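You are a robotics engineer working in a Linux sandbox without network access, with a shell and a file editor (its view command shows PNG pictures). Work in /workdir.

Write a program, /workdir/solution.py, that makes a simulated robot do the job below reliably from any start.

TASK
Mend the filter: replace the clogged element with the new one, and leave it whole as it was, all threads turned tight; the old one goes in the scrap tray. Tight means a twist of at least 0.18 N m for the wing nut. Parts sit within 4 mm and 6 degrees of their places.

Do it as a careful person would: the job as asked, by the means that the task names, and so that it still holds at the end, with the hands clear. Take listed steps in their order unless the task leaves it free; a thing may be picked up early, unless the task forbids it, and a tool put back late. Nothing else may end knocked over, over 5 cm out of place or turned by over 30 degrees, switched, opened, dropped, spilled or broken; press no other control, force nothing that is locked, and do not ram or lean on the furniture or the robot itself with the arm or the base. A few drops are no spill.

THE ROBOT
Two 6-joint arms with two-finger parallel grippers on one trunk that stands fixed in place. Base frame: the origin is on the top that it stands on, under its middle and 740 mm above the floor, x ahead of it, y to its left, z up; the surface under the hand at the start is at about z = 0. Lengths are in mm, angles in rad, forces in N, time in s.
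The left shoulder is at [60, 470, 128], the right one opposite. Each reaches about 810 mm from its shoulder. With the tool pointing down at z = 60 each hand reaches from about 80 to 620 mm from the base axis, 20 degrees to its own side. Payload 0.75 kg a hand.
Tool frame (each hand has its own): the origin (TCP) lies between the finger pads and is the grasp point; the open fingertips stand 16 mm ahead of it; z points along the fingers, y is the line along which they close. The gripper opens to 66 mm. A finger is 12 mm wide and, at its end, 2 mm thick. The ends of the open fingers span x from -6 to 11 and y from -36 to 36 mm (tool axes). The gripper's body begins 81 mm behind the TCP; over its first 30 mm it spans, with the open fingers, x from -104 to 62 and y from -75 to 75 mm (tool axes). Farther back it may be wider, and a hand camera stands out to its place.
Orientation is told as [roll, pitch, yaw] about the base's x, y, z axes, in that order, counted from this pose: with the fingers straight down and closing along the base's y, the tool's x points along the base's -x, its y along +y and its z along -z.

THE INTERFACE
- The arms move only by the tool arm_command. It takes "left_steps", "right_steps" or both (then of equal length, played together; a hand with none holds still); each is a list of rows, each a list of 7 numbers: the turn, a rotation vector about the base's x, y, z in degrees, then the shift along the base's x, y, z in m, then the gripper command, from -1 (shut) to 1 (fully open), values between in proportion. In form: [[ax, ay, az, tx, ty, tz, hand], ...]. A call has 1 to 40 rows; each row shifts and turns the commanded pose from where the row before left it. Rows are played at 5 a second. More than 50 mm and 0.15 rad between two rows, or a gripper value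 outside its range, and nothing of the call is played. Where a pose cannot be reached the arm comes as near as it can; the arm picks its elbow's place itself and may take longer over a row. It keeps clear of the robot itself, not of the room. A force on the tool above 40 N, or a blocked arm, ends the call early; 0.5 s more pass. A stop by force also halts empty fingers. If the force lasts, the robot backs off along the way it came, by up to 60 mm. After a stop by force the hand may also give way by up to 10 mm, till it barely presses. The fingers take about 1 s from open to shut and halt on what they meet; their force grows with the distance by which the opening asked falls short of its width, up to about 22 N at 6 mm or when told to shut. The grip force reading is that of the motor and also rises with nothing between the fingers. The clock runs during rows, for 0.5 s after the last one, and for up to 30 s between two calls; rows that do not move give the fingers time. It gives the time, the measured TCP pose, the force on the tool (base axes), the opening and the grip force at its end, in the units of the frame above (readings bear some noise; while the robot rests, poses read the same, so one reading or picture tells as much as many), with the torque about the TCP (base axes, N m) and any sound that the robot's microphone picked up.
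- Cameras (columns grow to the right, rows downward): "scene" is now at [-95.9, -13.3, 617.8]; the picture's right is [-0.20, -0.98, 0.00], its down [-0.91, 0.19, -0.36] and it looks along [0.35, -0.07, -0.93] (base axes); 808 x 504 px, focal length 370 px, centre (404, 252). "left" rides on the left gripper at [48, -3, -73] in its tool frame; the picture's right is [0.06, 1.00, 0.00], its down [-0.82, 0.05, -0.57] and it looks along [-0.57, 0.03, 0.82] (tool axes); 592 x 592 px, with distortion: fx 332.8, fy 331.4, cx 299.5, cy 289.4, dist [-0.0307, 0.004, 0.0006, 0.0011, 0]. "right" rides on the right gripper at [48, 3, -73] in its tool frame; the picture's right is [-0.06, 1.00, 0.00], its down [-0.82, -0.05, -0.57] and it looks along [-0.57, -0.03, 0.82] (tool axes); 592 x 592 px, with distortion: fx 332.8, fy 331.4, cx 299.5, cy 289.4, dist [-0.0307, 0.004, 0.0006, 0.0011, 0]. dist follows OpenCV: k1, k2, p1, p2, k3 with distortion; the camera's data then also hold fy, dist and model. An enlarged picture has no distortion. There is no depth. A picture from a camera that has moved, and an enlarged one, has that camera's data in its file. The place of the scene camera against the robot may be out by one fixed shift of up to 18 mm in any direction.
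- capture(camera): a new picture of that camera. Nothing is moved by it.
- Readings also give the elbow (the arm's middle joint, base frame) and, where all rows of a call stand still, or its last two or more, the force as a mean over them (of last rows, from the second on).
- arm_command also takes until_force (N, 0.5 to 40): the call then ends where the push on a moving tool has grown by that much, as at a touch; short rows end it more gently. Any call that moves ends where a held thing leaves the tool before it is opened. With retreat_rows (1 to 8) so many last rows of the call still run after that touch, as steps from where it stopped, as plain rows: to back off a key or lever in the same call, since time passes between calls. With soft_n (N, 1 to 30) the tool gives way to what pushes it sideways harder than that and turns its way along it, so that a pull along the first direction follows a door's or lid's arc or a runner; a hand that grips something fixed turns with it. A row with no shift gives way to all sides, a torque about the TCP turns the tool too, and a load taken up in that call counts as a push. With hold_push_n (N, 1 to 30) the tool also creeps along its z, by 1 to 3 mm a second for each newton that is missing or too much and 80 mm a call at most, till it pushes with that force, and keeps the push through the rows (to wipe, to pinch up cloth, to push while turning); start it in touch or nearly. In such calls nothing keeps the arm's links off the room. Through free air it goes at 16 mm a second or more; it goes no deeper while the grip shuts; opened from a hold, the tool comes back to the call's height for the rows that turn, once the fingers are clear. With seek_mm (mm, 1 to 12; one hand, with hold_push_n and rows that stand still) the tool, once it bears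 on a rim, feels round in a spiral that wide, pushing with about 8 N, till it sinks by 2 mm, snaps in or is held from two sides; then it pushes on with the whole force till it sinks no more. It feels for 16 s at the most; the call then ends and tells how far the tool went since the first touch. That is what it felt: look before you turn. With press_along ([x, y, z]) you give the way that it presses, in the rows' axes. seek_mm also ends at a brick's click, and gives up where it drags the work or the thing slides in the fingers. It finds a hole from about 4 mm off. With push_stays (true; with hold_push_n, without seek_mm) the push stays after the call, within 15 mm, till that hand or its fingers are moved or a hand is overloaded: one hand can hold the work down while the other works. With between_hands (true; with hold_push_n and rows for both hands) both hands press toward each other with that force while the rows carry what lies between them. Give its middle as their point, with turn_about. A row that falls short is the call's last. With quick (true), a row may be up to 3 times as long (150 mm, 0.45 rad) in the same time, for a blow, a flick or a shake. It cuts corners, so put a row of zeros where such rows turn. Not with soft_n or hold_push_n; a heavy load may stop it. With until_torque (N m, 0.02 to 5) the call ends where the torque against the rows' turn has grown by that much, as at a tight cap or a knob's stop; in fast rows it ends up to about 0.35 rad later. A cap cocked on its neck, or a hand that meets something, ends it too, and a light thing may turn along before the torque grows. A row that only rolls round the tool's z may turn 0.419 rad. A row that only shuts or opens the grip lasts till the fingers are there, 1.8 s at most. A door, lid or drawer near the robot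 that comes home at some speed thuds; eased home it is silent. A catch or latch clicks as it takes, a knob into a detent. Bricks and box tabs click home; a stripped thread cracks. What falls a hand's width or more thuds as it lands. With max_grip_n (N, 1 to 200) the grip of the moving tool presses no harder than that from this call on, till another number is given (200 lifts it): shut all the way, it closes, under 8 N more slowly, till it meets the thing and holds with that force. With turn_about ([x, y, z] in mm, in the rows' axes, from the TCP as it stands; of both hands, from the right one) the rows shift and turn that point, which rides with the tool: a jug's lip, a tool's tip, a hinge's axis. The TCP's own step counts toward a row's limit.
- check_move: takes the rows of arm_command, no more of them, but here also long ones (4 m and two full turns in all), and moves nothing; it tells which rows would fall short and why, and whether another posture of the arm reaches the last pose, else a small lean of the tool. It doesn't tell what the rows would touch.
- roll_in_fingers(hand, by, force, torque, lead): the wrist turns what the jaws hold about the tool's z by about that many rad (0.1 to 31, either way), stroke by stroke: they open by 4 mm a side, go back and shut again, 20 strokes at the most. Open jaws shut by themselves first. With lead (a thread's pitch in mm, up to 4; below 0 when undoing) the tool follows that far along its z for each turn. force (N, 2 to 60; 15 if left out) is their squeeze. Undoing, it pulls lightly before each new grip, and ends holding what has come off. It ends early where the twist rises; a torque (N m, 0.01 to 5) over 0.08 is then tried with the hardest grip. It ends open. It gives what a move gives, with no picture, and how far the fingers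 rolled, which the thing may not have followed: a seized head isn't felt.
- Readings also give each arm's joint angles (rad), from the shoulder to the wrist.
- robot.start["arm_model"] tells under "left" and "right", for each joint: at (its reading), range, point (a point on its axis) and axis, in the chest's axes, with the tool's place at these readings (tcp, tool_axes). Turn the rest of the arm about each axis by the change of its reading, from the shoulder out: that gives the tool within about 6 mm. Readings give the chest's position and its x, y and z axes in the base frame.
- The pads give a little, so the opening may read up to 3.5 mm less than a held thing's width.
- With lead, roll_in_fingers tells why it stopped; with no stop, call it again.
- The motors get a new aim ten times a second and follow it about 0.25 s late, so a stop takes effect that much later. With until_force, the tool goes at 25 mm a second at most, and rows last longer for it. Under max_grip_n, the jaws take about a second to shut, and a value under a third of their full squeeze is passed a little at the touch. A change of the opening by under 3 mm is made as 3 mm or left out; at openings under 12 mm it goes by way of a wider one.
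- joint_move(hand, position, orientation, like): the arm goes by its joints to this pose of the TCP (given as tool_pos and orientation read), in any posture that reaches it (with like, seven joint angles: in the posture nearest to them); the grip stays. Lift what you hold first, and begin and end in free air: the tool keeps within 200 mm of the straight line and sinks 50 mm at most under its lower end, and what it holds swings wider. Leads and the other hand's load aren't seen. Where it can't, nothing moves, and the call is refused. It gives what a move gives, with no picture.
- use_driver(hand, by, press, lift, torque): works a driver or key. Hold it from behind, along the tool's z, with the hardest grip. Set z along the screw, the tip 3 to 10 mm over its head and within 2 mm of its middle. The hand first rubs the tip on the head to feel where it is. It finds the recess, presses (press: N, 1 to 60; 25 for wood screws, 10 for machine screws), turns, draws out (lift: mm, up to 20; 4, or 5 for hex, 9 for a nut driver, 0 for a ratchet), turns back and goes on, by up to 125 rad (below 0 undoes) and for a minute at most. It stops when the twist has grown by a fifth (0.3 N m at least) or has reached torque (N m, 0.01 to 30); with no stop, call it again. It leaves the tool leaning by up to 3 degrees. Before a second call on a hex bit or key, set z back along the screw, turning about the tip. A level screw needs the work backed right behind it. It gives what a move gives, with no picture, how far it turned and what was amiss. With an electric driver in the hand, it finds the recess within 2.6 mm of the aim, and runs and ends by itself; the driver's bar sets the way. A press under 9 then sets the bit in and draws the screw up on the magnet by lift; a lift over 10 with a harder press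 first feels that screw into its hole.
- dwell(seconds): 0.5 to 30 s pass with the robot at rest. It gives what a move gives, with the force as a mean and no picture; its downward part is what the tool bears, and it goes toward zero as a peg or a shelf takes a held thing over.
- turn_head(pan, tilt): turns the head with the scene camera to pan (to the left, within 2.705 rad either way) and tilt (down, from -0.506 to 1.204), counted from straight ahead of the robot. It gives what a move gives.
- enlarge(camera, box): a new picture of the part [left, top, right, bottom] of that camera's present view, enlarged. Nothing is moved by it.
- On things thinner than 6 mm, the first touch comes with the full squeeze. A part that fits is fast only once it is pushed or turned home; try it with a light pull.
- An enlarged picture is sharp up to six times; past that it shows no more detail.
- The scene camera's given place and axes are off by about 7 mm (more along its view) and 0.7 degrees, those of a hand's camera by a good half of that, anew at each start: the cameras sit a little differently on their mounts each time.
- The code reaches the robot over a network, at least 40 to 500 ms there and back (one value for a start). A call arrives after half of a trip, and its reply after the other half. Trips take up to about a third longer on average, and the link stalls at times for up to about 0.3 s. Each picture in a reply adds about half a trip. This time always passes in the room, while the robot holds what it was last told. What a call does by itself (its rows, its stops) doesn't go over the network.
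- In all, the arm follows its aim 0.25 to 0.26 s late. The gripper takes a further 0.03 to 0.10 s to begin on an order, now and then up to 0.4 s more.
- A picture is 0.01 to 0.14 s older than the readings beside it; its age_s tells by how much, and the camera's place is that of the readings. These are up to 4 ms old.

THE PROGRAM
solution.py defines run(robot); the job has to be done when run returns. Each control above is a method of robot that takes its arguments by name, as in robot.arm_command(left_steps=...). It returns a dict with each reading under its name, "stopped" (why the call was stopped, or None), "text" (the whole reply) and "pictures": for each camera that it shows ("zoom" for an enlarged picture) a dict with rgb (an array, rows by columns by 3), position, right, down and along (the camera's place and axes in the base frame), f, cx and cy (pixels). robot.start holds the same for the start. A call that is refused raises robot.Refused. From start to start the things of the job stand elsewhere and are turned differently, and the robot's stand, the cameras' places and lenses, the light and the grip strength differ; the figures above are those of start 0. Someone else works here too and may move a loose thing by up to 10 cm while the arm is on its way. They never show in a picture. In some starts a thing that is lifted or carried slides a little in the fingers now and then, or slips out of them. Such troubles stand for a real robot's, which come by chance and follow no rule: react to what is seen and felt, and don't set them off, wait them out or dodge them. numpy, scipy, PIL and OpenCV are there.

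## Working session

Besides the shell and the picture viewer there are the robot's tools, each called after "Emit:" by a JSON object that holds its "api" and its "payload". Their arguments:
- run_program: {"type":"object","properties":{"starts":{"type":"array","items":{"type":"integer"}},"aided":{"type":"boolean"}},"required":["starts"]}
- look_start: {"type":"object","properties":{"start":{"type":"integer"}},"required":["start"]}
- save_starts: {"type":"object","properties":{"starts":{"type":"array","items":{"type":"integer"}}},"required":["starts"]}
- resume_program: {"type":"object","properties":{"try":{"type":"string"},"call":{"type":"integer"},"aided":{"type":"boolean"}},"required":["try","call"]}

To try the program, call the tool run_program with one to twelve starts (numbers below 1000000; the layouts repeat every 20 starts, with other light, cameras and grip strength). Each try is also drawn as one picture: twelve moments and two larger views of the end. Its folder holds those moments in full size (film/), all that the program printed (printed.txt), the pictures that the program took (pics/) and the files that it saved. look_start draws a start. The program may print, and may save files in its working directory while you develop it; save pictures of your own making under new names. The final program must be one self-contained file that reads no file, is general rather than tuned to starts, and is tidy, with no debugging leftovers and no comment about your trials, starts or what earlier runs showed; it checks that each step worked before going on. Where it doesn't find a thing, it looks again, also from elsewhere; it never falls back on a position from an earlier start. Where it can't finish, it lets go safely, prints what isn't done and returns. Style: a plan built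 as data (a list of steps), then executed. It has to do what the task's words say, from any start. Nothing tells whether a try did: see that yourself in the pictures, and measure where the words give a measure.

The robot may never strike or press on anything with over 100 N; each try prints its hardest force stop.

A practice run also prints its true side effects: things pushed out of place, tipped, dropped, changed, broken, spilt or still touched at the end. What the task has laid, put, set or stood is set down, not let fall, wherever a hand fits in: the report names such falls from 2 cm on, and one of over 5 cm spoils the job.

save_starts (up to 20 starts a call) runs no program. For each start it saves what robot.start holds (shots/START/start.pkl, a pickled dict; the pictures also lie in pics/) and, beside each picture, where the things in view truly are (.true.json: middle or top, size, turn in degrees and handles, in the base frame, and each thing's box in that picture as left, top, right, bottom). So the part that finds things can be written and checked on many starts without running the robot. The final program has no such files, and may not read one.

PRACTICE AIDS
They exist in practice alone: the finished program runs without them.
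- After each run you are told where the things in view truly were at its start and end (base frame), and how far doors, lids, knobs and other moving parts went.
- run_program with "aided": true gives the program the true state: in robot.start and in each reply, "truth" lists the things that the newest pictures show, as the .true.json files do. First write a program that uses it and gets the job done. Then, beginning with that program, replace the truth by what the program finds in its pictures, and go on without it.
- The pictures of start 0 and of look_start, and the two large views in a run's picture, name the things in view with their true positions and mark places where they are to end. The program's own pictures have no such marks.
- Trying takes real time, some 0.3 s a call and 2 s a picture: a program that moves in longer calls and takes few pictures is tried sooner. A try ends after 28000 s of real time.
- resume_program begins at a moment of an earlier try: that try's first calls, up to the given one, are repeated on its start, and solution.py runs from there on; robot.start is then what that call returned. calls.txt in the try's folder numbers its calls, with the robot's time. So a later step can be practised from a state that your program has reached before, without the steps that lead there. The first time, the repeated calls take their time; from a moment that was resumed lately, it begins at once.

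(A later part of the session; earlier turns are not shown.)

```bash
cd /workdir && cat src/30_vision.py
```

```text
# ---------------------------------------------------------------- pictures

TABLE_GREEN = np.array([80.0, 117.0, 91.0])
PLAIN_COLOURS = ("cream", "steel", "brown")
GOOD_SHARE = 0.55


def ramp(value, low, high):
    return np.clip((value - low) / (high - low), 0, 1)


def shade(rgb, colour):
    """How much white-balanced pixels look like a colour, from 0 to 1."""
    r, g, b = np.moveaxis(rgb + 5.0, -1, 0)
    top = np.maximum(np.maximum(r, g), b)
    if colour == "green":
        return ramp(g / r, 1.12, 1.32) * ramp(g / b, 1.0, 1.14) * ramp(g, 18, 34)
    if colour == "blue":
        return ramp(b / r, 1.2, 1.55) * ramp(b / g, 0.95, 1.15) * ramp(b, 20, 40)
    if colour in ("yellow", "cream"):
        return ramp(g / b, 1.4, 1.8) * ramp(r / g, 0.85, 1.0) * ramp(r / g, 2.1, 1.7) * ramp(r, 25, 50)
    if colour == "brass":
        return ramp(g / b, 1.2, 1.55) * ramp(r / g, 0.76, 0.9) * ramp(r / g, 2.1, 1.7) * ramp(r, 8, 16)
    if colour == "bore":
        return ramp(top, 110, 55)
    if colour == "brown":
        return ramp(r / g, 1.02, 1.12) * ramp(r / g, 1.8, 1.5) * ramp(g / b, 2.1, 1.7) * ramp(r, 14, 26) * ramp(r, 150, 110)
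    if colour == "red":
        return ramp(r / g, 1.7, 2.3) * ramp(g / b, 1.7, 1.3) * ramp(r, 30, 60)
    if colour == "light":
        return ramp(np.minimum(np.minimum(r, g), b) / top, 0.7, 0.84) * ramp(top, 65, 115)
    if colour == "paper":
        return ramp(np.minimum(np.minimum(r, g), b) / top, 0.68, 0.8) * ramp(top, 128, 162)
    if colour == "steel":
        return ramp(np.minimum(np.minimum(r, g), b) / top, 0.72, 0.85) * ramp(top, 45, 75)
    if colour == "dark":
        return ramp(top, 120, 85) * (1 - shade(rgb, "green")) * (1 - shade(rgb, "blue")) * (1 - shade(rgb, "yellow"))
    if colour == "black":
        return ramp(top, 55, 32)
    if colour == "paint":
        return np.maximum(ramp(b / r, 1.1, 1.45) * ramp(b / g, 0.95, 1.12) * ramp(b, 14, 28), 0.3 * shade(rgb, "light"))
    raise ValueError(colour)


def white_balance(rgb, last_gains):
    """Gains that give the table its usual green; the last ones if too little of it shows."""
    pixels = cv2.blur(rgb, (5, 5))[::4, ::4].reshape(-1, 3).astype(float)
    r, g, b = pixels.T
    table = pixels[(g > 1.18 * r) & (g > 1.03 * b) & (g > 45)]
    if len(table) < 0.04 * len(pixels):
        return np.array(last_gains)
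    lit = table[table[:, 1] >= np.percentile(table[:, 1], 30)]
    return TABLE_GREEN / np.median(lit, axis=0)


class View:
    """A picture with its camera."""

    def __init__(self, picture, gains=(1.0, 1.0, 1.0)):
        rgb = np.asarray(picture["rgb"])
        self.f = picture["f"]
        self.centre = np.array([picture["cx"], picture["cy"]]) - 0.5
        if picture.get("dist") is not None:
            lens = np.array([[self.f, 0, self.centre[0]], [0, picture["fy"], self.centre[1]], [0, 0, 1]])
            ideal = lens.copy()
            ideal[1, 1] = self.f
            rgb = cv2.undistort(rgb, lens, np.array(picture["dist"], float), None, ideal)
        self.gains = white_balance(rgb, gains)
        self.rgb = (cv2.GaussianBlur(rgb.astype(np.float32), (0, 0), 0.7) * self.gains).astype(np.float32)
        self.size = np.array(rgb.shape[1::-1])
        axes = np.array([picture["right"], picture["down"], picture["along"]]).T
        self.camera = Pose(Rotation.from_matrix(axes).as_matrix(), picture["position"])

    def taken_from(self, camera):
        view = copy.copy(self)
        view.camera = camera
        return view

    def project(self, points):
        local = self.camera.inv(points)
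        return self.centre + self.f * local[..., :2] / np.maximum(local[..., 2:], 5.0)

    def rays(self, pixels):
        flat = (np.asarray(pixels, float) - self.centre) / self.f
        return np.concatenate([flat, np.ones_like(flat[..., :1])], axis=-1) @ self.camera.R.T

    def at_height(self, pixels, z):
        rays = self.rays(pixels)
        return self.camera.p + rays * (z - self.camera.p[2]) / rays[..., 2:]

    def shows(self, pixels, margin=0):
        return np.all((pixels >= margin) & (pixels <= self.size - 1 - margin), axis=-1)

    def sample(self, pixels):
        pixels = pixels.astype(np.float32)
        return cv2.remap(self.rgb, pixels[..., 0], pixels[..., 1], cv2.INTER_LINEAR, borderMode=cv2.BORDER_REPLICATE)


# ---------------------------------------------------------------- fitting shapes to pictures

def paint(view, bodies):
    """Draws bodies, given as (solids, pose), far to near. Returns the picture of solid numbers and the outlines."""
    drawn = []
    for number, (solids, pose) in enumerate(bodies):
        for solid in solids:
            world = pose(solid.points)
            if view.camera.inv(world)[:, 2].min() < 8:
                continue
            pixels = view.project(world)
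            hull = cv2.convexHull(pixels.astype(np.float32), returnPoints=False)[:, 0]
            drawn.append((number, solid, hull, pixels[hull]))
    labels = np.full(view.size[::-1], -1, np.int32)
    for label, (_, _, _, outline) in enumerate(drawn):
        cv2.fillConvexPoly(labels, np.round(np.clip(outline, -8000, 8000) * 8).astype(np.int32), label, shift=3)
    return labels, drawn


def outline_points(view, bodies, own, spacing=3.0):
    """Points on the visible colour borders of body number own: places on it, outward normals, colours."""
    labels, drawn = paint(view, bodies)
    colours = np.array([solid.colour for _, solid, _, _ in drawn] + [""])
    found = []
    for label, (number, solid, hull, outline) in enumerate(drawn):
        if number != own or not solid.weight:
            continue
        sides = np.roll(outline, -1, axis=0) - outline
        lengths = np.linalg.norm(sides, axis=1) + 1e-9
        ends = np.cumsum(lengths)
        marks = np.arange(spacing / 2, ends[-1], max(spacing, ends[-1] / 250))
        side = np.searchsorted(ends, marks)
        share = (1 - (ends[side] - marks) / lengths[side])[:, None]
        places = solid.points[hull[side]] * (1 - share) + solid.points[np.roll(hull, -1)[side]] * share
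        normals = sides[side, ::-1] * [1, -1] / lengths[side, None]
        pixels = view.project(bodies[own][1](places))
        keep = view.shows(pixels, 6)
        places, normals, pixels = places[keep], normals[keep], pixels[keep]
        inner, outer = (labels[tuple(np.round(pixels + k * normals).astype(int).T[::-1])] for k in (-1.5, 3.5))
        keep = (inner == label) & (outer < label) & (colours[outer] != solid.colour)
        if keep.any():
            found.append((solid, places[keep], normals[keep]))
    return found


def find_borders(view, pixels, normals, colour, reach):
    """Along each normal, the offset in pixels at which the colour ends, and how clearly it does."""
    steps = np.arange(-reach - 4, reach + 5)
    profile = view.sample(pixels[:, None] + steps[:, None] * normals[:, None])
    member = shade(profile, colour)
    middle = np.arange(4, len(steps) - 4)
    drop = sum(member[:, middle - k] - member[:, middle + k] for k in (1, 2, 3)) / 3
    change = np.linalg.norm(profile[:, middle - 1] - profile[:, middle + 1], axis=2)
    if reach <= 6 and colour in PLAIN_COLOURS:
        contrast = change / (np.linalg.norm(profile[:, middle - 1], axis=2) + 30)
        drop = np.maximum(drop, 0.6 * member[:, middle - 2] * ramp(contrast, 0.03, 0.2))
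    change /= change.max(axis=1, keepdims=True) + 1e-6
    best = np.argmax(drop * (0.7 + 0.3 * change) - 0.25 * (steps[middle] / reach) ** 2, axis=1)
    rows = np.arange(len(pixels))
    window = profile[rows[:, None], best[:, None] + np.arange(1, 8)]
    contrast = window[:, 0] - window[:, -1]
    inside = np.einsum("nkc,nc->nk", window - window[:, -1:], contrast) / (np.sum(contrast ** 2, 1)[:, None] + 1e-6)
    return steps[middle][best] + np.clip(inside.sum(axis=1) - 3.5, -2, 2), drop[rows, best]


def fit(view, bodies, own, slack, pivot=(0, 0, 0), reaches=(18, 13, 9, 6, 4, 3, 3)):
    """Moves body number own onto its borders in the picture.

    slack: how far it may be off, as (shift x, y, z in mm, turn x, y, z in degrees) about the pivot on it.
    Returns its pose and the share of its outline that the picture bears out.
    """
    bodies = list(bodies)
    solids, first = bodies[own]
    pose, share = first, 0.0
    stiffness = 1 / (np.array(slack, float) * np.repeat([1, np.pi / 180], 3)) ** 2
    for reach in reaches:
        bodies[own] = (solids, pose)
        groups = outline_points(view, bodies, own)
        if sum(len(places) for _, places, _ in groups) < 12:
            return pose, 0.0
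        columns = []
        for solid, places, normals in groups:
            pixels = view.project(pose(places))
            offset, clear = find_borders(view, pixels, normals, solid.colour, reach)
            columns.append((places, normals, pixels + offset[:, None] * normals,
                            ramp(clear, 0.2, 0.5), np.full(len(places), solid.weight)))
        places, normals, targets, clear, weight = map(np.concatenate, zip(*columns))
        for _ in range(4):
            world, centre = pose(places), pose(pivot)
            local = view.camera.inv(world)
            miss = np.sum((targets - view.project(world)) * normals, axis=1)
            pull = np.column_stack([normals, -np.sum(normals * local[:, :2], axis=1) / local[:, 2]])
            pull = (pull * view.f / local[:, 2:]) @ view.camera.R.T
            jacobian = np.hstack([pull, np.cross(world - centre, pull)])
            trust = 0.3 * weight * clear / (1 + (miss / (reach / 4)) ** 2) / max(1.0, reach / 4) ** 2
            moved = np.r_[centre - first(pivot), rotvec(pose.R @ first.R.T)]
            step = np.linalg.solve((jacobian.T * trust) @ jacobian + np.diag(stiffness),
                                   (jacobian.T * trust) @ miss - stiffness * moved)
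            pose = pose.turned(rot(step[3:]), centre).shifted(step[:3])
        share = np.sum(weight * clear * (np.abs(miss) < 1.5)) / np.sum(weight)
    return pose, share


def sweep(view, bodies, own, radius):
    """Slides a body's outline over the picture. Returns the best shift in pixels and its score from 0 to 1."""
    groups = outline_points(view, bodies, own, spacing=6.0)
    if not groups:
        return np.zeros(2), 0.0
    scale, span = 2, int(radius / 2) + 1
    small = cv2.GaussianBlur(cv2.resize(view.rgb, None, fx=1 / scale, fy=1 / scale, interpolation=cv2.INTER_AREA), (0, 0), 0.6)
    border, maps = span + 3, {}
    score, total = np.zeros((2 * span + 1, 2 * span + 1), np.float32), 0.0
    for solid, places, normals in groups:
        if solid.colour not in maps:
            maps[solid.colour] = np.pad(cv2.GaussianBlur(shade(small, solid.colour), (0, 0), 1.0), border)
        pixels = view.project(bodies[own][1](places)) / scale
        for sign in (1, -1):
            for u, v in np.round(pixels - sign * 2 * normals).astype(int) + border:
                score += sign * solid.weight * maps[solid.colour][v - span:v + span + 1, u - span:u + span + 1]
        total += solid.weight * len(places)
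    v, u = np.unravel_index(np.argmax(score), score.shape)
    return scale * np.array([u - span, v - span], float), score[v, u] / total


def locate(view, bodies, own, starts, doubt, slack, pivot):
    """Looks for body number own within doubt mm of each start pose. Returns the best pose and its share."""
    bodies, found = list(bodies), []
    solids = bodies[own][0]
    for start in starts:
        bodies[own] = (solids, start)
        radius = doubt * view.f / max(view.camera.inv(start(pivot))[2], 40)
        shift, score = sweep(view, bodies, own, min(radius, 200))
        centre = view.project(start(pivot))
        turned = start.turned(swing(view.rays(centre), view.rays(centre + shift)), view.camera.p)
        found.append((score, Pose(start.R, turned(pivot) - start.R @ pivot)))
    fits = []
    for _, pose in sorted(found, key=lambda entry: -entry[0])[:3]:
        bodies[own] = (solids, pose)
        fits.append(fit(view, bodies, own, slack, pivot))
    return max(fits, key=lambda entry: entry[1])


def all_points(solids):
    return np.vstack([solid.points for solid in solids])


def patches(view, colour):
    """The middle and the area of each patch of a colour."""
    mask = cv2.morphologyEx((shade(view.rgb, colour) > 0.5).astype(np.uint8), cv2.MORPH_CLOSE, np.ones((3, 3)))
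    outlines = cv2.findContours(mask, cv2.RETR_EXTERNAL, cv2.CHAIN_APPROX_SIMPLE)[0]
    moments = [cv2.moments(cv2.convexHull(outline)) for outline in outlines]
    return [(np.array([m["m10"], m["m01"]]) / m["m00"], m["m00"]) for m in moments if m["m00"] > 20]


def picture_area(view, points):
    return cv2.contourArea(cv2.convexHull(view.project(points).astype(np.float32)))


def box_around(view, points, margin, least):
    """A box of the picture's own proportions that holds the points and a margin in pixels."""
    pixels = np.clip(view.project(points), 0, view.size)
    low, high = pixels.min(axis=0) - margin, pixels.max(axis=0) + margin
    size = view.size * np.clip(((high - low) / view.size).max(), least, 0.98)
    corner = np.clip((low + high - size) / 2, 0, view.size - size)
    return [int(x) for x in np.r_[corner, corner + size]]
```

```bash
cd /workdir && cat src/40_arm.py src/50_hand.py
```

```text
# ---------------------------------------------------------------- arms

JOINTS = [0, 1, 3, 4, 5, 6]
DEAD_BAND = np.array([5.3, 13.0, 8.0, 1.0, 1.0, 6.0]) / 1000
SAG = np.array([0.0, -17.0, -10.0, 0.0, -1.0, 0.0]) / 1000
FULL_OPENING = 66.0
ROLL_LIMIT = 2.95
LEAST_ELBOW = 0.42


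class Trouble(Exception):
    """Something did not work, and may be tried again."""


class Link:
    """The robot, with the newest of all its readings."""

    def __init__(self, robot):
        self.robot, self.state = robot, dict(robot.start)

    def call(self, control, **arguments):
        try:
            reply = getattr(self.robot, control)(**arguments)
        except self.robot.Refused as refusal:
            raise Trouble(f"{control} was refused: {refusal}") from refusal
        self.state.update(reply)
        return reply


class Arm:
    """One arm. Its joints sag and trail their command by a dead band, which every move makes up for."""

    def __init__(self, link, side):
        self.link, self.side = link, side
        model, chest = link.state["arm_model"][side], np.array(link.state["chest position"])
        self.zero = np.array(model["at"])[JOINTS]
        self.limits = np.array(model["range"])[JOINTS]
        self.pivots = np.array(model["point"])[JOINTS] + chest
        self.axes = np.array([unit(axis) for axis in np.array(model["axis"])[JOINTS]])
        self.tool_zero = Pose(rot(rotvec(np.array(model["tool_axes"]).T)), np.array(model["tcp"]) + chest)
        self.shoulder = self.pivots[1]
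        self.roll_sign = np.sign(self.axes[5] @ -self.tool_zero.z)
        self.sag = SAG.copy()
        self.command, self.command_known = self.joints + self.sag, False
        self.grip = 1.0

    def reading(self, name):
        return np.array(self.link.state[f"{self.side}_{name}"], float)

    @property
    def read_pose(self):
        turn = Rotation.from_euler("xyz", self.reading("orientation")).as_matrix()
        return Pose(turn @ FINGERS_DOWN, self.reading("tool_pos"))

    @property
    def opening(self):
        return float(self.reading("opening"))

    @property
    def twist(self):
        """The torque against a clockwise turn, with the wrist's own friction in it."""
        return float(self.reading("moment")[2])

    @property
    def joints(self):
        return self.inverse(self.read_pose, self.reading("joint angles")[JOINTS])[0]

    def bearing(self, place):
        return np.arctan2(place[1] - self.shoulder[1], place[0] - self.shoulder[0])

    def reach_to(self, place):
        return np.linalg.norm(np.asarray(place)[..., :2] - self.shoulder[:2], axis=-1)

    def forward(self, joints):
        """The tool's pose and its Jacobian."""
        chain, axes, pivots = Pose(), [], []
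        for axis, pivot, turn in zip(self.axes, self.pivots, rot(self.axes * (joints - self.zero)[:, None])):
            axes.append(chain.R @ axis)
            pivots.append(chain(pivot))
            chain = chain @ Pose(turn, pivot - turn @ pivot)
        tool = chain @ self.tool_zero
        return tool, np.vstack([np.cross(axes, tool.p - np.array(pivots)).T, np.array(axes).T])

    def inverse(self, pose, joints):
        """Joint angles near the given ones for a pose, and whether they reach it."""
        joints, scale = np.array(joints, float), np.repeat([1.0, 200.0], 3)
        for _ in range(25):
            tool, jacobian = self.forward(joints)
            miss = np.r_[pose.p - tool.p, rotvec(pose.R @ tool.R.T)] * scale
            if np.abs(miss).max() < 0.02:
                return joints, True
            jacobian = jacobian * scale[:, None]
            step = np.linalg.solve(jacobian.T @ jacobian + 4 * np.eye(6), jacobian.T @ miss)
            joints = np.clip(joints + step / max(1, np.abs(step).max() / 0.4), *self.limits.T)
            joints[2] = max(joints[2], 0.15)
        return joints, False

    def posture(self, pose):
        """Joint angles with the elbow up for a pose, and whether they reach it with room to spare."""
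        seed = np.array([self.bearing(pose.p) * np.sign(self.axes[0][2]), 0.2, 1.2, 0.0, 1.7, 0.0])
        tool = self.forward(seed)[0]
        twist = Pose(tool.R.T @ swing(pose.z, tool.z) @ pose.R).yaw
        seed[5] = np.clip(-twist * self.roll_sign, -ROLL_LIMIT, ROLL_LIMIT)
        joints, reached = self.inverse(pose, seed)
        room = np.minimum(joints - self.limits[:, 0], self.limits[:, 1] - joints).min()
        return joints, reached and room > 0.06 and joints[2] > LEAST_ELBOW

    def send(self, commands, still=1, **options):
        """Plays one row for each joint command, and tells whether the call was stopped."""
        commands = [self.command] + list(commands)
        commands += commands[-1:] * still
        aims = [self.forward(command)[0] for command in commands]
        rows = [[float(x) for x in (*np.degrees(rotvec(b.R @ a.R.T)), *((b.p - a.p) / 1000), self.grip)]
                for a, b in zip(aims, aims[1:])]
        for first in range(0, len(rows), 40):
            reply = self.link.call("arm_command", **{self.side + "_steps": rows[first:first + 40]}, **options)
            self.command = commands[:first + 41][-1]
            if reply["stopped"] or "out of reach" in reply["text"] or "hold_push_n" in options:
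                self.command, self.command_known = self.joints + self.sag / 2, False
                if "on the row's line" in (reply["stopped"] or ""):
                    here = self.forward(self.command)[0].p
                    self.command = commands[np.argmin([np.linalg.norm(aim.p - here) for aim in aims])]
                return True
        return False

    def follow(self, path, free=True, **options):
        """Takes the joints along a path; in free air it learns how far they sag."""
        last, command, commands = self.joints, self.command, []
        way, run = np.zeros(6), np.zeros(6)
        for joints in path:
            step = np.where(np.abs(joints - last) > 0.0008, joints - last, 0.0)
            run = np.where(step * way < 0, 0.0, run) + np.abs(step)
            way = np.where(step != 0, np.sign(step), way)
            command = np.where(step != 0, joints + self.sag + DEAD_BAND * way, command)
            last = last + step
            commands.append(command)
        stopped = self.send(self.in_short_rows(commands), **options)
        if free and not stopped:
            shortfall = np.clip(last - self.joints, -0.01, 0.01)
            self.sag = np.clip(self.sag + 0.5 * shortfall * (run > 0.002), SAG - 0.025, SAG + 0.025)
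        return stopped

    def in_short_rows(self, commands):
        rows, last = [], self.command
        for command in commands:
            a, b = self.forward(last)[0], self.forward(command)[0]
            count = int(max(np.linalg.norm(b.p - a.p) / 45, np.linalg.norm(rotvec(b.R @ a.R.T)) / 0.14)) + 1
            rows += [last + (command - last) * (k + 1) / count for k in range(count)]
            last = command
        return rows

    def through(self, postures, step=30.0, **options):
        """Moves the TCP along straight lines from posture to posture."""
        path, start = [], self.joints
        for end in postures:
            a, b = self.forward(start)[0], self.forward(end)[0]
            turn = max(np.linalg.norm(rotvec(b.R @ a.R.T)), abs(end[5] - start[5]) / 2)
            count = int(np.ceil(max(np.linalg.norm(b.p - a.p) / step, turn / 0.12, 1)))
            for share in np.arange(1, count + 1) / count:
                blend = start + share * (end - start)
                path.append(self.inverse(Pose(self.forward(blend)[0].R, a.p + share * (b.p - a.p)), blend)[0])
            start = end
        return self.follow(path, **options)

    def jump(self, joints):
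        """Goes by the joints to a posture in free air, after which the command is known exactly."""
        aim = self.forward(joints + self.sag)[0]
        angles = Rotation.from_matrix(aim.R @ FINGERS_DOWN).as_euler("xyz")
        reply = self.link.call("joint_move", hand=self.side, position=aim.p.tolist(), orientation=angles.tolist(),
                               like=np.insert(joints, 2, 0.0).tolist())
        self.command_known = not reply["stopped"]
        self.command = (joints if self.command_known else self.joints) + self.sag

    def relax(self):
        """The command that leaves each joint where it is, in the middle of its dead band."""
        return self.joints + self.sag

    def roll(self, by, rate=0.4, start=None, **options):
        """Turns the last joint alone; by > 0 is counter-clockwise seen from above."""
        by, first = by * self.roll_sign, [] if start is None else [start]
        start = self.command if start is None else start
        goal = start.copy()
        goal[5] = np.clip(self.joints[5] + by + DEAD_BAND[5] * np.sign(by), -ROLL_LIMIT - 0.05, ROLL_LIMIT + 0.05)
        count = int(abs(goal[5] - start[5]) / rate) + 1
        return self.send(first + [start + (goal - start) * (k + 1) / count for k in range(count)], **options)

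    def turn_on(self, by):
        """Takes the last joint's command a little farther, whatever holds the joint back."""
        return self.send([self.command + np.eye(6)[5] * by * self.roll_sign], still=3)

    def set_opening(self, opening, **options):
        self.grip = 2 * min(opening, FULL_OPENING) / FULL_OPENING - 1
        self.send([], still=2, **options)


def hand_points():
    """Points on the open gripper, its camera and the wrist, in the tool's frame."""
    fingers = [block(np.linspace(*xs, 3), (-y, y), [z]) for xs, y, z in (
        ((-6, 11), 36, 16), ((-16, 13), 46, -5), ((-26, 15), 56, -25), ((-35, 25), 66, -55))]
    body = block(np.linspace(-104, 62, 11), np.linspace(-75, 75, 10), (-81, -111))
    camera = block((44, 61, 78), (-24, -8, 8, 24), (-56, -100))
    return np.vstack(fingers + [body, camera, lathe((50, -150), (50, -200), (50, -240), sides=10)])


HAND_POINTS = hand_points()


def tool_pose(place, yaw, lean=0.0):
    """Fingers down with the camera looking towards yaw; a lean swings the fingertips that way too."""
    return Pose(rot(UP * yaw) @ rot([0, -np.radians(lean), 0]) @ FINGERS_DOWN, place)


class Hand(Arm):
    """An arm with its camera, and what the pictures have told about the errors of its readings."""

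    def __init__(self, link, side):
        super().__init__(link, side)
        self.wide = View(link.state["pictures"][side])
        self.lens, self.lens_share = self.read_pose.inv @ self.wide.camera, 0.0
        self.gains = self.wide.gains
        self.skew, self.offset = np.eye(3), np.zeros(3)
        self.held, self.gripped, self.in_hand, self.lean = None, None, None, 0
        self.knows_filter = self.resting = False

    def skew_at(self, place):
        heading = rot(UP * self.bearing(place))
        return heading @ self.skew @ heading.T

    @property
    def pose(self):
        read = self.read_pose
        return Pose(self.skew_at(read.p) @ read.R, read.p + self.offset)

    @property
    def yaw(self):
        return Pose(self.pose.R @ FINGERS_DOWN).yaw

    @property
    def load(self):
        """The pose of the held part."""
        return self.pose @ self.in_hand

    @property
    def overhang(self):
        """How far the fingertips or the held part reach below the TCP."""
        return max(20.0, self.pose.p[2] - self.load(self.held.envelope)[:, 2].min() if self.held else 0.0)

    def hold(self, part, lean):
        """Takes note that the fingers have shut on a part, which they centre and set square to themselves."""
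        grip = self.pose.inv @ part.pose
        self.gripped = self.in_hand = Pose(swing(grip.z, grip.z * [1, 0, 1]) @ grip.R, grip.p * [1, 0, 1])
        self.held, self.lean, part.place = part, lean, "hand"

    def see_load(self, view):
        """Sees how far the held part has slid or tipped between the pads since it was gripped."""
        bodies = [(self.held.shape, self.gripped), (finger_shape(self.opening), Pose())]
        found, share = locate(view.taken_from(self.lens), bodies, 0, [self.gripped], 8, [3, 1, 3, 1, 3, 3], self.held.middle)
        if share > GOOD_SHARE:
            self.in_hand = found

    def holding_at(self, place):
        """The pose of the tool that has the held part upright with its foot at a place."""
        load = self.load
        return self.pose.turned(swing(load.z, UP), load.p).shifted(place - load.p)

    def as_read(self, pose):
        return Pose(self.skew_at(pose.p - self.offset).T @ pose.R, pose.p - self.offset)

    def correct(self, move):
        """Takes note that the tool truly is at move @ pose."""
        true, read = move @ self.pose, self.read_pose
        heading = rot(UP * self.bearing(read.p))
        self.skew, self.offset = heading.T @ true.R @ read.R.T @ heading, true.p - read.p

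    def go(self, goal, **options):
        """Moves straight to a pose nearby."""
        return self.through([self.inverse(self.as_read(goal), self.joints)[0]], **options)

    def settle(self, goal, across=0.8, along=2.0, tries=4, **options):
        """Moves to a pose nearby until it is there within so many mm across and along the vertical."""
        for _ in range(tries):
            miss = self.pose.p - goal.p
            turn = np.linalg.norm(rotvec(self.pose.R @ goal.R.T))
            if np.hypot(*miss[:2]) < across and abs(miss[2]) < along and turn < 0.025:
                break
            if self.go(goal, **options):
                raise Trouble("the hand met something on its way")

    def lower(self, goal, step=2.5):
        """Goes down to a pose, but not beyond a touch; tells whether it touched something."""
        for _ in range(6):
            before = self.pose.p[2]
            if not self.go(goal, step=step, free=False, until_force=6):
                return self.pose.p[2] > goal.p[2] + 4
            if before - self.pose.p[2] < 0.8:
                return True
        return True

    def look(self, points, margin):
        """An enlarged picture of some points and so many mm around them."""
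        self.wide.camera = self.pose @ self.lens
        depth = max(self.wide.camera.inv(points)[:, 2].mean(), 60)
        box = box_around(self.wide, points, margin * self.wide.f / depth + 12, 0.42)
        view = View(self.link.call("enlarge", camera=self.side, box=box)["pictures"]["zoom"], self.gains)
        view.camera, self.gains = self.wide.camera, view.gains
        return view

    @property
    def bodies(self):
        """What rides in front of the camera: the held part, then the fingers."""
        load = [(self.held.shape, self.load)] if self.held else []
        return load + [(finger_shape(self.opening), self.pose)]

    def find_lens(self):
        """Finds where the camera sits from how it sees the open fingers, until it has had a clear view of them."""
        if self.lens_share > 0.8:
            return
        view = self.look(self.pose(block((-20, 12), (-42, 42), (16, -5))), 6)
        fingers, share = locate(view, self.bodies, 0, [self.pose], 12, [5, 5, 5, 0.4, 0.4, 0.4], np.array([0, 0, 16.0]))
        if share > max(self.lens_share, 0.4):
            self.lens, self.lens_share = fingers.inv @ view.camera, share
```

```bash
cd /workdir && cat src/60_bench.py src/70_job.py src/90_main.py
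```

```text
# ---------------------------------------------------------------- the bench

HEAD_POSES = ((0.0, 1.0), (-0.55, 1.1), (0.55, 1.1))
SMALL_LEANS = (0, 7, 14)
ALL_LEANS = (0, -7, 7, -14, 14, -21, 21, -28, 28)
SEAT_TOLERANCE = 2.5


@dataclass(eq=False)
class Part:
    name: str
    shape: list
    colour: str
    radius: float
    height: float
    seat: float
    grip_height: float
    width: float
    hollow: float = 0.0
    winged: bool = False
    place: str = "filter"
    pose: Pose = None

    @property
    def middle(self):
        return UP * self.height / 2

    @property
    def seated(self):
        return self.place == "filter" and abs(self.pose.p[2] - self.seat) < SEAT_TOLERANCE

    @property
    def yaws(self):
        return np.radians(np.arange(0, 180, 15)) if self.winged else [0.0]

    @property
    def showing(self):
        """Its shape without what is down in the filter's bowl."""
        sunk = BOWL_RIM - self.pose.p[2] if self.place == "filter" and self.radius < BOWL_RADIUS else 0.0
        return [Solid(np.maximum(solid.points, [-np.inf, -np.inf, sunk]), solid.colour, solid.weight) for solid in self.shape]

    @property
    def envelope(self):
        return lathe((self.radius, 0), (self.radius, self.height), sides=12)


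def job_parts():
    """From the bottom of the filter up. seat, grip_height and hollow (where its bore begins) count from its foot."""
    return {part.name: part for part in (
        Part("clogged element", element_shape("black", "brown"), "brown", 27.5, 66, 40, 62, 55.2),
        Part("new element", element_shape("yellow", "cream"), "yellow", 27.5, 66, 40, 62, 55.2, place="table"),
        Part("spring", spring_shape(), "steel", 14, 16, 106, 18.5, 27.1),
        Part("cover", cover_shape(), "blue", 39, 68, 76, 70, 32.5, hollow=50),
        Part("wing nut", nut_shape(), "brass", 22, 24, 144, 18.5, 17.2, winged=True))}


def placed(solids, pose, weight=1.0):
    return [Solid(pose(solid.points), solid.colour, solid.weight * weight) for solid in solids]


def likely_places(view, shape, colour):
    """Places on the table where a patch of the colour has about the size of the shape, the likeliest first."""
    points, found = all_points(shape), []
    green = cv2.erode((shade(view.rgb, "green") > 0.5).astype(np.uint8), np.ones((7, 7)))
    if not green.any():
        return []
    table, middle = cv2.convexHull(cv2.findNonZero(green)), (points.min(axis=0) + points.max(axis=0)) / 2
    for pixel, area in patches(view, colour):
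        place = view.at_height(pixel, middle[2]) - middle
        if view.rays(pixel)[2] < -0.2 and cv2.pointPolygonTest(table, view.project(place).tolist(), False) > 0:
            ratio = area / picture_area(view, points + place)
            if 0.15 < ratio < 2.2:
                found.append((abs(np.log(ratio / 0.85)), place))
    return [place for _, place in sorted(found, key=lambda entry: entry[0])]


class Bench:
    """What stands where, as last seen, and the ways to get at it."""

    def __init__(self, link, hands):
        self.link, self.hands, self.parts = link, hands, job_parts()
        self.filter = self.tray = self.leaflet = self.overview = None
        self.head, self.scene_shift, self.gains = None, np.zeros(3), (1.0, 1.0, 1.0)
        self.taken_spots = []

    @property
    def worker(self):
        return min(self.hands, key=lambda hand: hand.reach_to(self.filter.p))

    def scene_view(self, box=None):
        if box is None:
            picture = self.link.call("capture", camera="scene")["pictures"]["scene"]
        else:
            picture = self.link.call("enlarge", camera="scene", box=box)["pictures"]["zoom"]
        view = View(picture, self.gains)
        view.camera, self.gains = view.camera.shifted(self.scene_shift), view.gains
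        return view

    def search_scene(self, shape, colour, yaws, marked=None, beyond=-np.inf):
        """Looks for a shape on the table with the head's camera, from one head pose after another."""
        points = all_points(shape)
        middle = points.mean(axis=0) * UP
        for head in HEAD_POSES:
            if head != self.head:
                self.link.call("turn_head", pan=head[0], tilt=head[1])
                self.head = head
            wide = self.scene_view()
            if head == HEAD_POSES[0]:
                self.overview = wide
            places = likely_places(wide, marked or shape, colour)
            for place in [place for place in places if place[0] > beyond and self.is_open(place)][:4]:
                view = self.scene_view(box_around(wide, points + place, 24, 0.2))
                bodies, own = self.among_others(view, shape, standing(place))
                pose, share = locate(view, bodies, own, [standing(place, yaw) for yaw in yaws], 35,
                                     [20, 20, 15 if self.filter is None else 4, 0.7, 0.7, 10], middle)
                if share > GOOD_SHARE:
                    return pose
        return None

    def search_filter(self, part):
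        """Looks with the head's camera whether a part sits on the stud."""
        part.pose = self.seat_of(part)
        view = self.scene_view(box_around(self.scene_view(), self.filter(all_points(BASE + stud_shape(0))), 24, 0.2))
        bodies = [(self.filter_shape(without=part), self.filter), (part.showing, part.pose)]
        base = locate(view, bodies, 0, [self.filter], 15, [8, 8, 4, 0.7, 0.7, 2], UP * 70)[0]
        starts = [standing(part.pose.p + UP * rise, yaw) for yaw in part.yaws for rise in (0, 8)[:1 + part.winged]]
        found, share = locate(view.taken_from(self.filter @ base.inv @ view.camera), bodies, 1, starts, 3,
                              [0.7, 0.7, 3, 1, 1, 15], part.middle)
        part.pose = standing(self.filter.p + UP * found.p[2], found.yaw) if share > GOOD_SHARE else None

    def is_open(self, place):
        """Whether a loose thing can stand there, as neither the filter nor the leaflet does."""
        if self.filter is not None and np.all(np.abs(self.filter.inv(place)[:2]) < (55, 75)):
            return False
        return self.leaflet is None or not np.all(np.abs(self.leaflet.inv(place)[:2] - (300, 0)) < (390, 215))

    def filter_shape(self, without=None):
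        """The base with what sits on it; only the base and a seated cover are sure enough to measure by."""
        solids, top = list(BASE), BOWL_RIM
        for part in self.parts.values():
            if part.place == "filter" and part.pose is not None and part is not without:
                solids += placed(part.showing, self.filter.inv @ part.pose, 0.5 * (part.name == "cover" and part.seated))
                top = part.pose.p[2] + part.height
        return solids + (stud_shape(top) if top < STUD_TOP else [])

    def among_others(self, view, shape, pose):
        """A body with those that may hide it, from far to near, and its number."""
        bodies = [(shape, pose)] + [(part.shape, part.pose) for part in self.parts.values()
                                    if part.place == "table" and part.pose is not None and part.shape is not shape]
        if self.filter is not None:
            bodies.append((self.filter_shape(), self.filter))
        bodies.sort(key=lambda body: -np.linalg.norm((body[1].p - view.camera.p)[:2]))
        return bodies, [solids is shape for solids, _ in bodies].index(True)

    def obstacles(self, hand, part):
        """Envelopes of all that a hand has to keep clear of while it holds a part."""
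        clouds = [self.filter(block((-55, 55), (-82, 82), (0, 66))), self.filter(lathe((41, 0), (41, 77), sides=12)),
                  self.filter(lathe((7, 0), (7, STUD_TOP), sides=8)), self.tray(all_points(TRAY)),
                  MAST + hand.offset, ARM_FOOT + hand.shoulder * [1, 1, 0] + hand.offset]
        clouds += [other.pose(other.envelope) for other in self.parts.values()
                   if other is not part and other.pose is not None and other.place != "hand"
                   and not (other.place == "filter" and part.place == "filter")]
        if self.leaflet is not None:
            clouds.append(self.leaflet(LEAFLET_FRAME))
        return [Solid(cloud) for cloud in clouds]

    def hold_at(self, hand, part, foot, lean, any_yaw=False):
        """The best pose of the tool for a part whose foot is at a pose: (cost, pose), or None."""
        grip = foot.p + UP * (part.grip_height + 0.12 * abs(lean))
        over_stud = np.linalg.norm((foot.p - self.filter.p)[:2]) < 20
        lifted = UP * (STUD_TOP + 14 - foot.p[2] if over_stud else 80)
        if hand.reach_to(grip) > 580 + 4 * abs(lean):
            return None
        yaws = foot.yaw + np.pi / 2 + np.array([0, np.pi]) if part.winged and not any_yaw else np.arange(24) * np.pi / 12
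        obstacles, best = self.obstacles(hand, part), None
        for yaw in yaws:
            pose = tool_pose(grip, yaw, lean)
            points = pose(HAND_POINTS[HAND_POINTS[:, 2] < -20])
            room = min(obstacle.distance(points).min() for obstacle in obstacles)
            cost = abs(lean) + max(0.0, 30 - room) ** 2 / 15
            if room < 4 or (best and cost >= best[0]):
                continue
            for goal in (pose.shifted(lifted), pose):
                joints, reached = hand.posture(hand.as_read(goal))
                cost += abs(joints[5]) + 30 * max(0.0, 0.8 - joints[2]) if reached else np.inf
            if cost < (best[0] if best else np.inf):
                best = (cost, pose)
        return best

    def route(self, part, start, end, leans):
        """The hand and the lean that take a part from one pose of its foot to another: (hand, lean), or None."""
        best = (np.inf, None)
        for lean in leans:
            for hand in self.hands:
                if 2 * abs(lean) < best[0]:
                    there = self.hold_at(hand, part, end, lean, any_yaw=True)
                    here = there and self.hold_at(hand, part, start, lean)
                    if here and here[0] + there[0] < best[0]:
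                        best = (here[0] + there[0], (hand, lean))
        return best[1]

    def seat_of(self, part):
        return self.filter.shifted(UP * part.seat)

    def free_spots(self, hand, part):
        """Bare places on the table for a part that a hand holds, the handiest first."""
        spots = block(np.arange(40, 520, 20), np.arange(-440, 441, 20), [0])
        keep = (np.linalg.norm(spots - self.filter.p, axis=1) > 150) & (np.linalg.norm(spots, axis=1) > 150)
        keep &= np.linalg.norm(spots - self.tray.p, axis=1) > 130 + part.radius
        for place in self.taken_spots + [other.pose.p for other in self.parts.values()
                                         if other.place == "table" and other.pose is not None]:
            keep &= np.linalg.norm(spots - place, axis=1) > 110
        if self.leaflet is not None:
            keep &= Solid(self.leaflet(LEAFLET_FRAME)).distance(spots + UP) > 70
        spots = spots[keep & (hand.reach_to(spots) > 220)]
        pixels = self.overview.project(spots[:, None] + lathe((part.radius + 25, 0), (part.radius, 0), (8, 0), sides=16))
        bare = np.all(self.overview.shows(pixels) & (shade(self.overview.sample(pixels), "green") > 0.3), axis=1)
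        cost = np.linalg.norm(spots - self.filter.p, axis=1)
        cost += sum(np.maximum(0, user.reach_to(spots) - 380) ** 2 / 100 for user in {hand, self.worker})
        return [standing(spot) for spot in spots[bare][np.argsort(cost[bare])]]


# ---------------------------------------------------------------- the job

TRAY_FLOOR = 4.0
TIGHT = 0.18
FIRM = 2 * TIGHT
MOST_STROKES = 30


class Job:
    def __init__(self, robot):
        self.link = Link(robot)
        self.hands = [Hand(self.link, side) for side in ("right", "left")]
        self.bench = Bench(self.link, self.hands)

    # -------- getting about

    def cross(self, hand, goal):
        """Takes a hand up, over whatever stands between, and down to a pose."""
        start, (end, _) = hand.joints, hand.posture(hand.as_read(goal))
        line = np.linspace(hand.pose.p, goal.p, 21)
        near = np.flatnonzero(np.linalg.norm((line - self.bench.filter.p)[:, :2], axis=1) < 135)
        postures = []
        for k in sorted({0, 20, *near[:1], *near[-1:]}):
            blend = start + (end - start) * k / 20
            height = max(line[k, 2], hand.overhang + (STUD_TOP + 20 if k in near else 90))
            place = np.r_[line[k, :2], height] - hand.offset
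            postures.append(hand.inverse(Pose(hand.forward(blend)[0].R, place), blend)[0])
        hand.resting = False
        stopped = hand.through(postures + [end])
        self.feel_grip(hand)
        if stopped and np.linalg.norm(hand.pose.p - goal.p) > 25:
            raise Trouble("the hand met something on its way")
        if not hand.command_known:
            hand.jump(hand.joints)

    def rest(self, hand):
        if not hand.resting:
            pose = tool_pose(hand.shoulder * [1, 0.92, 0] + [150, 0, 350] + hand.offset, 0.0)
            if self.bench.filter is None:
                hand.jump(hand.posture(pose)[0])
            else:
                self.cross(hand, pose)
            hand.resting = True

    def travel(self, hand, goal):
        for other in self.hands:
            if other is not hand:
                self.rest(other)
        self.cross(hand, goal)

    def let_go(self, hand):
        """Opens the fingers and draws them up, clear of what they held."""
        hand.set_opening(FULL_OPENING)
        hand.held = None
        hand.go(hand.pose.shifted(UP * 38), step=10, free=False)
        if not hand.command_known:
            hand.jump(hand.joints)

    # -------- looking

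    def pin(self, hand, doubt, part=None):
        """Corrects a hand's pose by how its camera sees the filter's base. Returns the picture."""
        bench = self.bench
        doubt = doubt if hand.knows_filter else 45
        points = np.vstack([bench.filter(all_points(BASE)), bench.filter.p + UP * (STUD_TOP + 10)])
        view = hand.look(np.vstack([points, hand.load(hand.held.envelope)]) if hand.held else points, doubt)
        seen = [(part.showing, part.pose)] if part else []
        bodies = [(bench.filter_shape(without=part), bench.filter)] + seen + hand.bodies
        found, share = locate(view, bodies, 0, [bench.filter], doubt, [15, 15, 15, 4, 4, 4], UP * 70)
        if share < 0.45:
            hand.knows_filter = False
            raise Trouble("the filter is not seen from the hand")
        hand.correct(bench.filter @ found.inv)
        view.camera = hand.pose @ hand.lens
        for other in self.hands:
            if not other.knows_filter:
                other.offset = hand.offset.copy()
        hand.knows_filter = True
        return view

    def sight(self, hand, part, doubt):
        """Looks where a part is, which is within doubt mm of where it was."""
        bench = self.bench
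        yaws = part.yaws if doubt > 10 or part.place == "filter" else [part.pose.yaw]
        starts = [standing(part.pose.p, yaw) for yaw in yaws]
< truncated lines 310-317 >
...  return
        view = hand.look(part.pose(part.envelope), doubt + 6)
        bodies, own = bench.among_others(view, part.shape, part.pose)
        found, share = locate(view, bodies + hand.bodies, own, starts, doubt, [15, 15, 8, 3, 3, 15], part.middle)
        if share < GOOD_SHARE:
            part.pose = None
            raise Trouble(f"the {part.name} is not where it was")
        top, floor = found(UP * part.height), TRAY_FLOOR * (part.place == "tray")
        hand.offset = hand.offset + UP * (floor + part.height - top[2])
        part.pose = standing([top[0], top[1], floor], found.yaw)

    def feel_grip(self, hand):
        """Makes sure that the fingers still hold their part; lost over the stud, it may have fallen onto that."""
        part = hand.held
        if part and hand.opening < part.width - 6:
            over_stud = np.linalg.norm((hand.load.p - self.bench.filter.p)[:2]) < 20
            hand.held, part.place, part.pose = None, "filter" if over_stud else "table", None
            raise Trouble(f"the {part.name} has slipped out of the fingers")

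    def check_grip(self, hand, view=None):
        self.feel_grip(hand)
        hand.see_load(view or hand.look(hand.load(hand.held.envelope), 10))

    def find(self, part):
        """Searches for a part whose place is not known."""
        if part.pose is not None:
            return
        for hand in self.hands:
            self.rest(hand)
        if part.place == "filter":
            self.bench.search_filter(part)
        if part.pose is None:
            found = self.bench.search_scene(part.shape, part.colour, part.yaws)
            if found is None:
                raise Trouble(f"the {part.name} is not to be seen")
            part.place, part.pose = "table", standing(found.p * [1, 1, 0], found.yaw)

    # -------- taking and putting

    def approach(self, hand, part, lean):
        """Brings the open fingers down around a part."""
        hold = self.bench.hold_at(hand, part, part.pose, lean)
        if hold is None:
            raise Trouble(f"there is no room to grip the {part.name}")
        planned, yaw = part.pose, Pose(hold[1].R @ FINGERS_DOWN).yaw
        grip_height = hold[1].p[2] - planned.p[2]
        if hand.opening < FULL_OPENING - 2:
            hand.set_opening(FULL_OPENING)
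        top = STUD_TOP + 10 if part.place == "filter" else part.height + 10
        self.travel(hand, tool_pose(np.r_[planned.p[:2], top + (45 if hand.knows_filter else 60)], yaw, lean))
        hand.find_lens()
        for height, doubt in ((part.height + 26, 30), (grip_height, 10), (grip_height, 6)):
            self.sight(hand, part, doubt)
            turned = wrap(part.pose.yaw - planned.yaw, np.pi) if part.winged else 0.0
            if np.linalg.norm((part.pose.p - planned.p)[:2]) > 30:
                raise Trouble(f"the {part.name} has been moved")
            near = (1.0, 1.5) if height == grip_height else (2.0, 4.0)
            hand.settle(tool_pose(part.pose.p + UP * height, yaw + turned, lean), *near, step=10)

    def pinch(self, hand, part):
        hand.set_opening(0)
        if not part.width - 3 < hand.opening < part.width + 4:
            raise Trouble(f"the fingers did not shut on the {part.name}")

    def take(self, hand, part, lean):
        self.approach(hand, part, lean)
        self.pinch(hand, part)
        clear = STUD_TOP + 12 if part.place == "filter" else part.pose.p[2] + 30
        hand.hold(part, lean)
        hand.go(hand.pose.shifted(UP * (clear - part.pose.p[2])), step=7, free=False)
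        self.check_grip(hand)

    def hover(self, hand, spot, height):
        """Carries the held part to so many mm above a spot."""
        hold = self.bench.hold_at(hand, hand.held, spot, hand.lean, any_yaw=True)
        if hold is None:
            raise Trouble(f"there is no room to put the {hand.held.name} down")
        self.travel(hand, hold[1].shifted(UP * height))

    def set_down(self, hand, spot, place):
        part = hand.held
        hand.settle(hand.holding_at(spot.p + UP * 14), 4, 4, step=15)
        touched = hand.lower(hand.holding_at(spot.p - UP * 14))
        self.feel_grip(hand)
        if not touched:
            raise Trouble(f"the {part.name} found nothing to stand on")
        part.place, part.pose = place, standing(np.r_[hand.load.p[:2], spot.p[2]], hand.load.yaw)
        self.let_go(hand)
        self.sight(hand, part, 12)

    def is_bare(self, hand, spot):
        ring = spot(lathe(*[(radius, 0) for radius in np.arange(5, hand.held.radius + 20, 6)], sides=24))
        view = hand.look(np.vstack([ring, hand.load(hand.held.envelope)]), 8)
        self.check_grip(hand, view)
        pixels = view.project(ring)
        pixels = pixels[view.shows(pixels)]
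        hidden = cv2.dilate((paint(view, hand.bodies)[0] >= 0).astype(np.uint8), np.ones((31, 31)))
        pixels = pixels[hidden[tuple(pixels.astype(int).T[::-1])] == 0]
        return len(pixels) < 10 or np.mean(shade(view.sample(pixels[None]), "green") > 0.2) > 0.9

    def set_aside(self, hand):
        """Stands the held part on a bare spot of the table from where it can go back into the filter."""
        part, bench = hand.held, self.bench
        for _ in range(4):
            spot = next((spot for spot in bench.free_spots(hand, part)
                         if bench.hold_at(hand, part, spot, hand.lean, any_yaw=True)
                         and bench.route(part, spot, bench.seat_of(part), SMALL_LEANS)), None)
            if spot is None:
                break
            self.hover(hand, spot, 80)
            if self.is_bare(hand, spot):
                return self.set_down(hand, spot, "table")
            bench.taken_spots.append(spot.p)
        raise Trouble(f"there is no free place for the {part.name}")

    def pick_up(self, part, end, leans):
        """Takes a part with the hand and the lean that also serve at its end; None if there are none."""
        self.find(part)
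        route = self.bench.route(part, part.pose, end or part.pose, leans)
        if route is None:
            return None
        self.take(route[0], part, route[1])
        return route[0]

    def line_up(self, hand, height):
        """Holds the part upright on the stud's axis, with its foot at a height."""
        place = self.bench.filter.p + UP * height
        for _ in range(5):
            self.check_grip(hand, self.pin(hand, 12))
            load = hand.load
            entry = load(UP * hand.held.hollow) - place
            if np.hypot(*entry[:2]) < 0.6 and abs(load.p[2] - height) < 2.5 and load.tilt < 1.5:
                return
            hand.settle(hand.holding_at(place), 0.5, 2.0, step=8)

    def slide_on(self, hand):
        """Lowers the held part over the stud until it stands on its seat."""
        part, centre = hand.held, self.bench.filter.p
        seat = part.seat + 8 * part.winged
        self.hover(hand, self.bench.seat_of(part), STUD_TOP + 20 - part.seat)
        for height in sorted({STUD_TOP + 6, STUD_TOP + 6 - part.hollow}, reverse=True):
            self.line_up(hand, height)
        for _ in range(3):
            hand.lower(hand.holding_at(centre + UP * (seat - 10)), step=4)
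            self.feel_grip(hand)
            if hand.load.p[2] < seat + 3:
                part.place, part.pose = "filter", standing(centre + UP * seat, hand.load.yaw)
                return
            hand.send([], still=3, hold_push_n=8, seek_mm=3, press_along=[0, 0, -1])
        raise Trouble(f"the {part.name} does not go down over the stud")

    # -------- turning the nut

    def grip_hub(self, hand, nut, way):
        """Rolls the open fingers to where a half turn that way begins, and shuts them between the wings."""
        middle = -way * hand.roll_sign * np.pi / 2
        for _ in range(3):
            self.sight(hand, nut, 6)
            square = wrap(nut.pose.yaw + np.pi / 2 - hand.yaw, np.pi) * hand.roll_sign + hand.joints[5]
            by = (middle + wrap(square - middle + 0.15 * np.sign(middle), np.pi) - 0.15 * np.sign(middle)
                  - hand.joints[5]) * hand.roll_sign
            if abs(by) < 0.3:
                break
            hand.roll(by)
        hand.settle(tool_pose(nut.pose.p + UP * nut.grip_height, hand.yaw + by), 1.2, 1.5, step=6)
        self.pinch(hand, nut)

    def half_turn(self, hand, way, **options):
        """Turns the gripped nut by half a turn at the most; tells whether it was stopped."""
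        return hand.roll(way * np.pi, start=hand.relax(), **options)

    def twist_home(self, hand, friction):
        """Turns the gripped nut on in small steps until it is firm; tells whether it is."""
        for _ in range(24):
            if hand.twist - friction > FIRM or abs(hand.joints[5]) > ROLL_LIMIT - 0.03 and hand.joints[5] * hand.roll_sign < 0:
                break
            hand.turn_on(-0.05)
        return hand.twist - friction > FIRM

    def roll_back(self, hand, way):
        hand.set_opening(FULL_OPENING)
        hand.roll(-way * np.pi)

    # -------- the steps of the plan

    def survey(self):
        bench = self.bench
        bench.filter = bench.leaflet = None
        for hand in self.hands:
            self.rest(hand)
            hand.find_lens()
        cover = placed(bench.parts["cover"].shape, standing(UP * bench.parts["cover"].seat))
        found = bench.search_scene(BASE + cover, "blue", np.radians(np.arange(-90, 90, 15)), marked=cover)
        if found is None:
            raise Trouble("the filter is not to be seen")
        bench.scene_shift = bench.scene_shift - UP * found.p[2]
        bench.filter = standing(found.p * [1, 1, 0], found.yaw)
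        for part in bench.parts.values():
            if part.place == "filter":
                part.pose = bench.seat_of(part)
        bench.leaflet = bench.search_scene(LEAFLET, "paper", np.radians(np.arange(-40, 41, 10)), beyond=found.p[0])
        self.find_tray()
        self.find(bench.parts["new element"])

    def find_tray(self):
        found = self.bench.search_scene(TRAY, "red", np.radians(np.arange(-90, 90, 15)))
        if found is None:
            raise Trouble("the scrap tray is not to be seen")
        self.bench.tray = standing(found.p * [1, 1, 0], found.yaw)

    def unscrew(self, nut):
        self.find(nut)
        if nut.place == "filter":
            hand, heights = self.bench.worker, []
            self.approach(hand, nut, 0)
            while len(heights) < 3 or heights[-1] < nut.seat + 5 or heights[-1] - heights[-3] > 0.6:
                if len(heights) > MOST_STROKES:
                    raise Trouble("the wing nut does not come free")
                self.grip_hub(hand, nut, 1)
                heights.append(nut.pose.p[2])
                self.half_turn(hand, 1)
                self.roll_back(hand, 1)
        self.put_aside(nut)

    def put_aside(self, part):
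        hand = self.pick_up(part, None, ALL_LEANS)
        if hand is None:
            raise Trouble(f"the {part.name} is out of reach")
        self.set_aside(hand)

    def scrap(self, part):
        bench = self.bench
        hand = self.pick_up(part, bench.tray.shifted(UP * TRAY_FLOOR), ALL_LEANS)
        if hand is None:
            raise Trouble(f"the {part.name} is out of reach")
        self.hover(hand, bench.tray, 80)
        view = hand.look(bench.tray(all_points(TRAY)), 60)
        self.check_grip(hand, view)
        found, share = locate(view, [(TRAY, bench.tray)] + hand.bodies, 0, [bench.tray], 60, [20, 20, 8, 2, 2, 15], UP * 30)
        if share < 0.4:
            raise Trouble("the scrap tray is not where it was")
        bench.tray = standing(found.p * [1, 1, 0], found.yaw)
        hand.settle(hand.holding_at(bench.tray.p + UP * 60), 4, 8)
        self.set_down(hand, bench.tray.shifted(UP * TRAY_FLOOR), "tray")

    def fit(self, part):
        self.find(part)
        if part.place != "filter":
            hand = self.pick_up(part, self.bench.seat_of(part), SMALL_LEANS)
            if hand is None:
                self.put_aside(part)
                hand = self.pick_up(part, self.bench.seat_of(part), SMALL_LEANS)
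            if hand is None:
                raise Trouble(f"the {part.name} cannot be brought to the filter")
            self.slide_on(hand)
            self.let_go(hand)
            self.sight(hand, part, 8)
        if not part.seated and not part.winged:
            self.put_aside(part)
            raise Trouble(f"the {part.name} was not down on its seat")

    def tighten(self, nut):
        hand, free_twists = self.bench.worker, [0.15]
        self.approach(hand, nut, 0)
        for _ in range(MOST_STROKES):
            self.grip_hub(hand, nut, -1)
            if not self.half_turn(hand, -1, rate=0.15, until_torque=TIGHT):
                free_twists.append(hand.twist)
            elif self.twist_home(hand, np.median(free_twists)):
                break
            self.roll_back(hand, -1)
        else:
            raise Trouble("the wing nut does not get tight")
        self.let_go(hand)
        self.sight(hand, nut, 8)
        if nut.pose.p[2] > nut.seat + SEAT_TOLERANCE:
            raise Trouble("the wing nut is stuck above its seat")

    def stand_clear(self):
        for hand in self.hands:
            self.rest(hand)

    def make_safe(self):
        """Stands what is held on the table, and opens the fingers."""
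        for hand in self.hands:
            if hand.held:
                self.set_aside(hand)
            elif hand.opening < FULL_OPENING - 2:
                self.let_go(hand)


# ---------------------------------------------------------------- the plan

ATTEMPTS = 5
PLAN = [
    ("look over the bench", Job.survey, []),
    ("unscrew the wing nut", Job.unscrew, ["wing nut"]),
    ("take the cover off", Job.put_aside, ["cover"]),
    ("take the spring off", Job.put_aside, ["spring"]),
    ("put the clogged element in the scrap tray", Job.scrap, ["clogged element"]),
    ("fit the new element", Job.fit, ["new element"]),
    ("put the spring back", Job.fit, ["spring"]),
    ("put the cover back", Job.fit, ["cover"]),
    ("put the wing nut on", Job.fit, ["wing nut"]),
    ("tighten the wing nut", Job.tighten, ["wing nut"]),
    ("take the hands clear", Job.stand_clear, []),
]


def carry_out(job, action, names):
    """Tries a step until it has worked; tells whether it has."""
    for _ in range(ATTEMPTS):
        try:
            job.make_safe()
            action(job, *(job.bench.parts[name] for name in names))
            return True
        except Trouble as trouble:
            print(f"  {trouble}")
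    return False


def run(robot):
    job = Job(robot)
    for number, (title, action, names) in enumerate(PLAN):
        print(title)
        if not carry_out(job, action, names):
            print("Not done: " + "; ".join(title for title, _, _ in PLAN[number:]))
            carry_out(job, Job.stand_clear, [])
            return
    print("Done: the filter is mended.")
```

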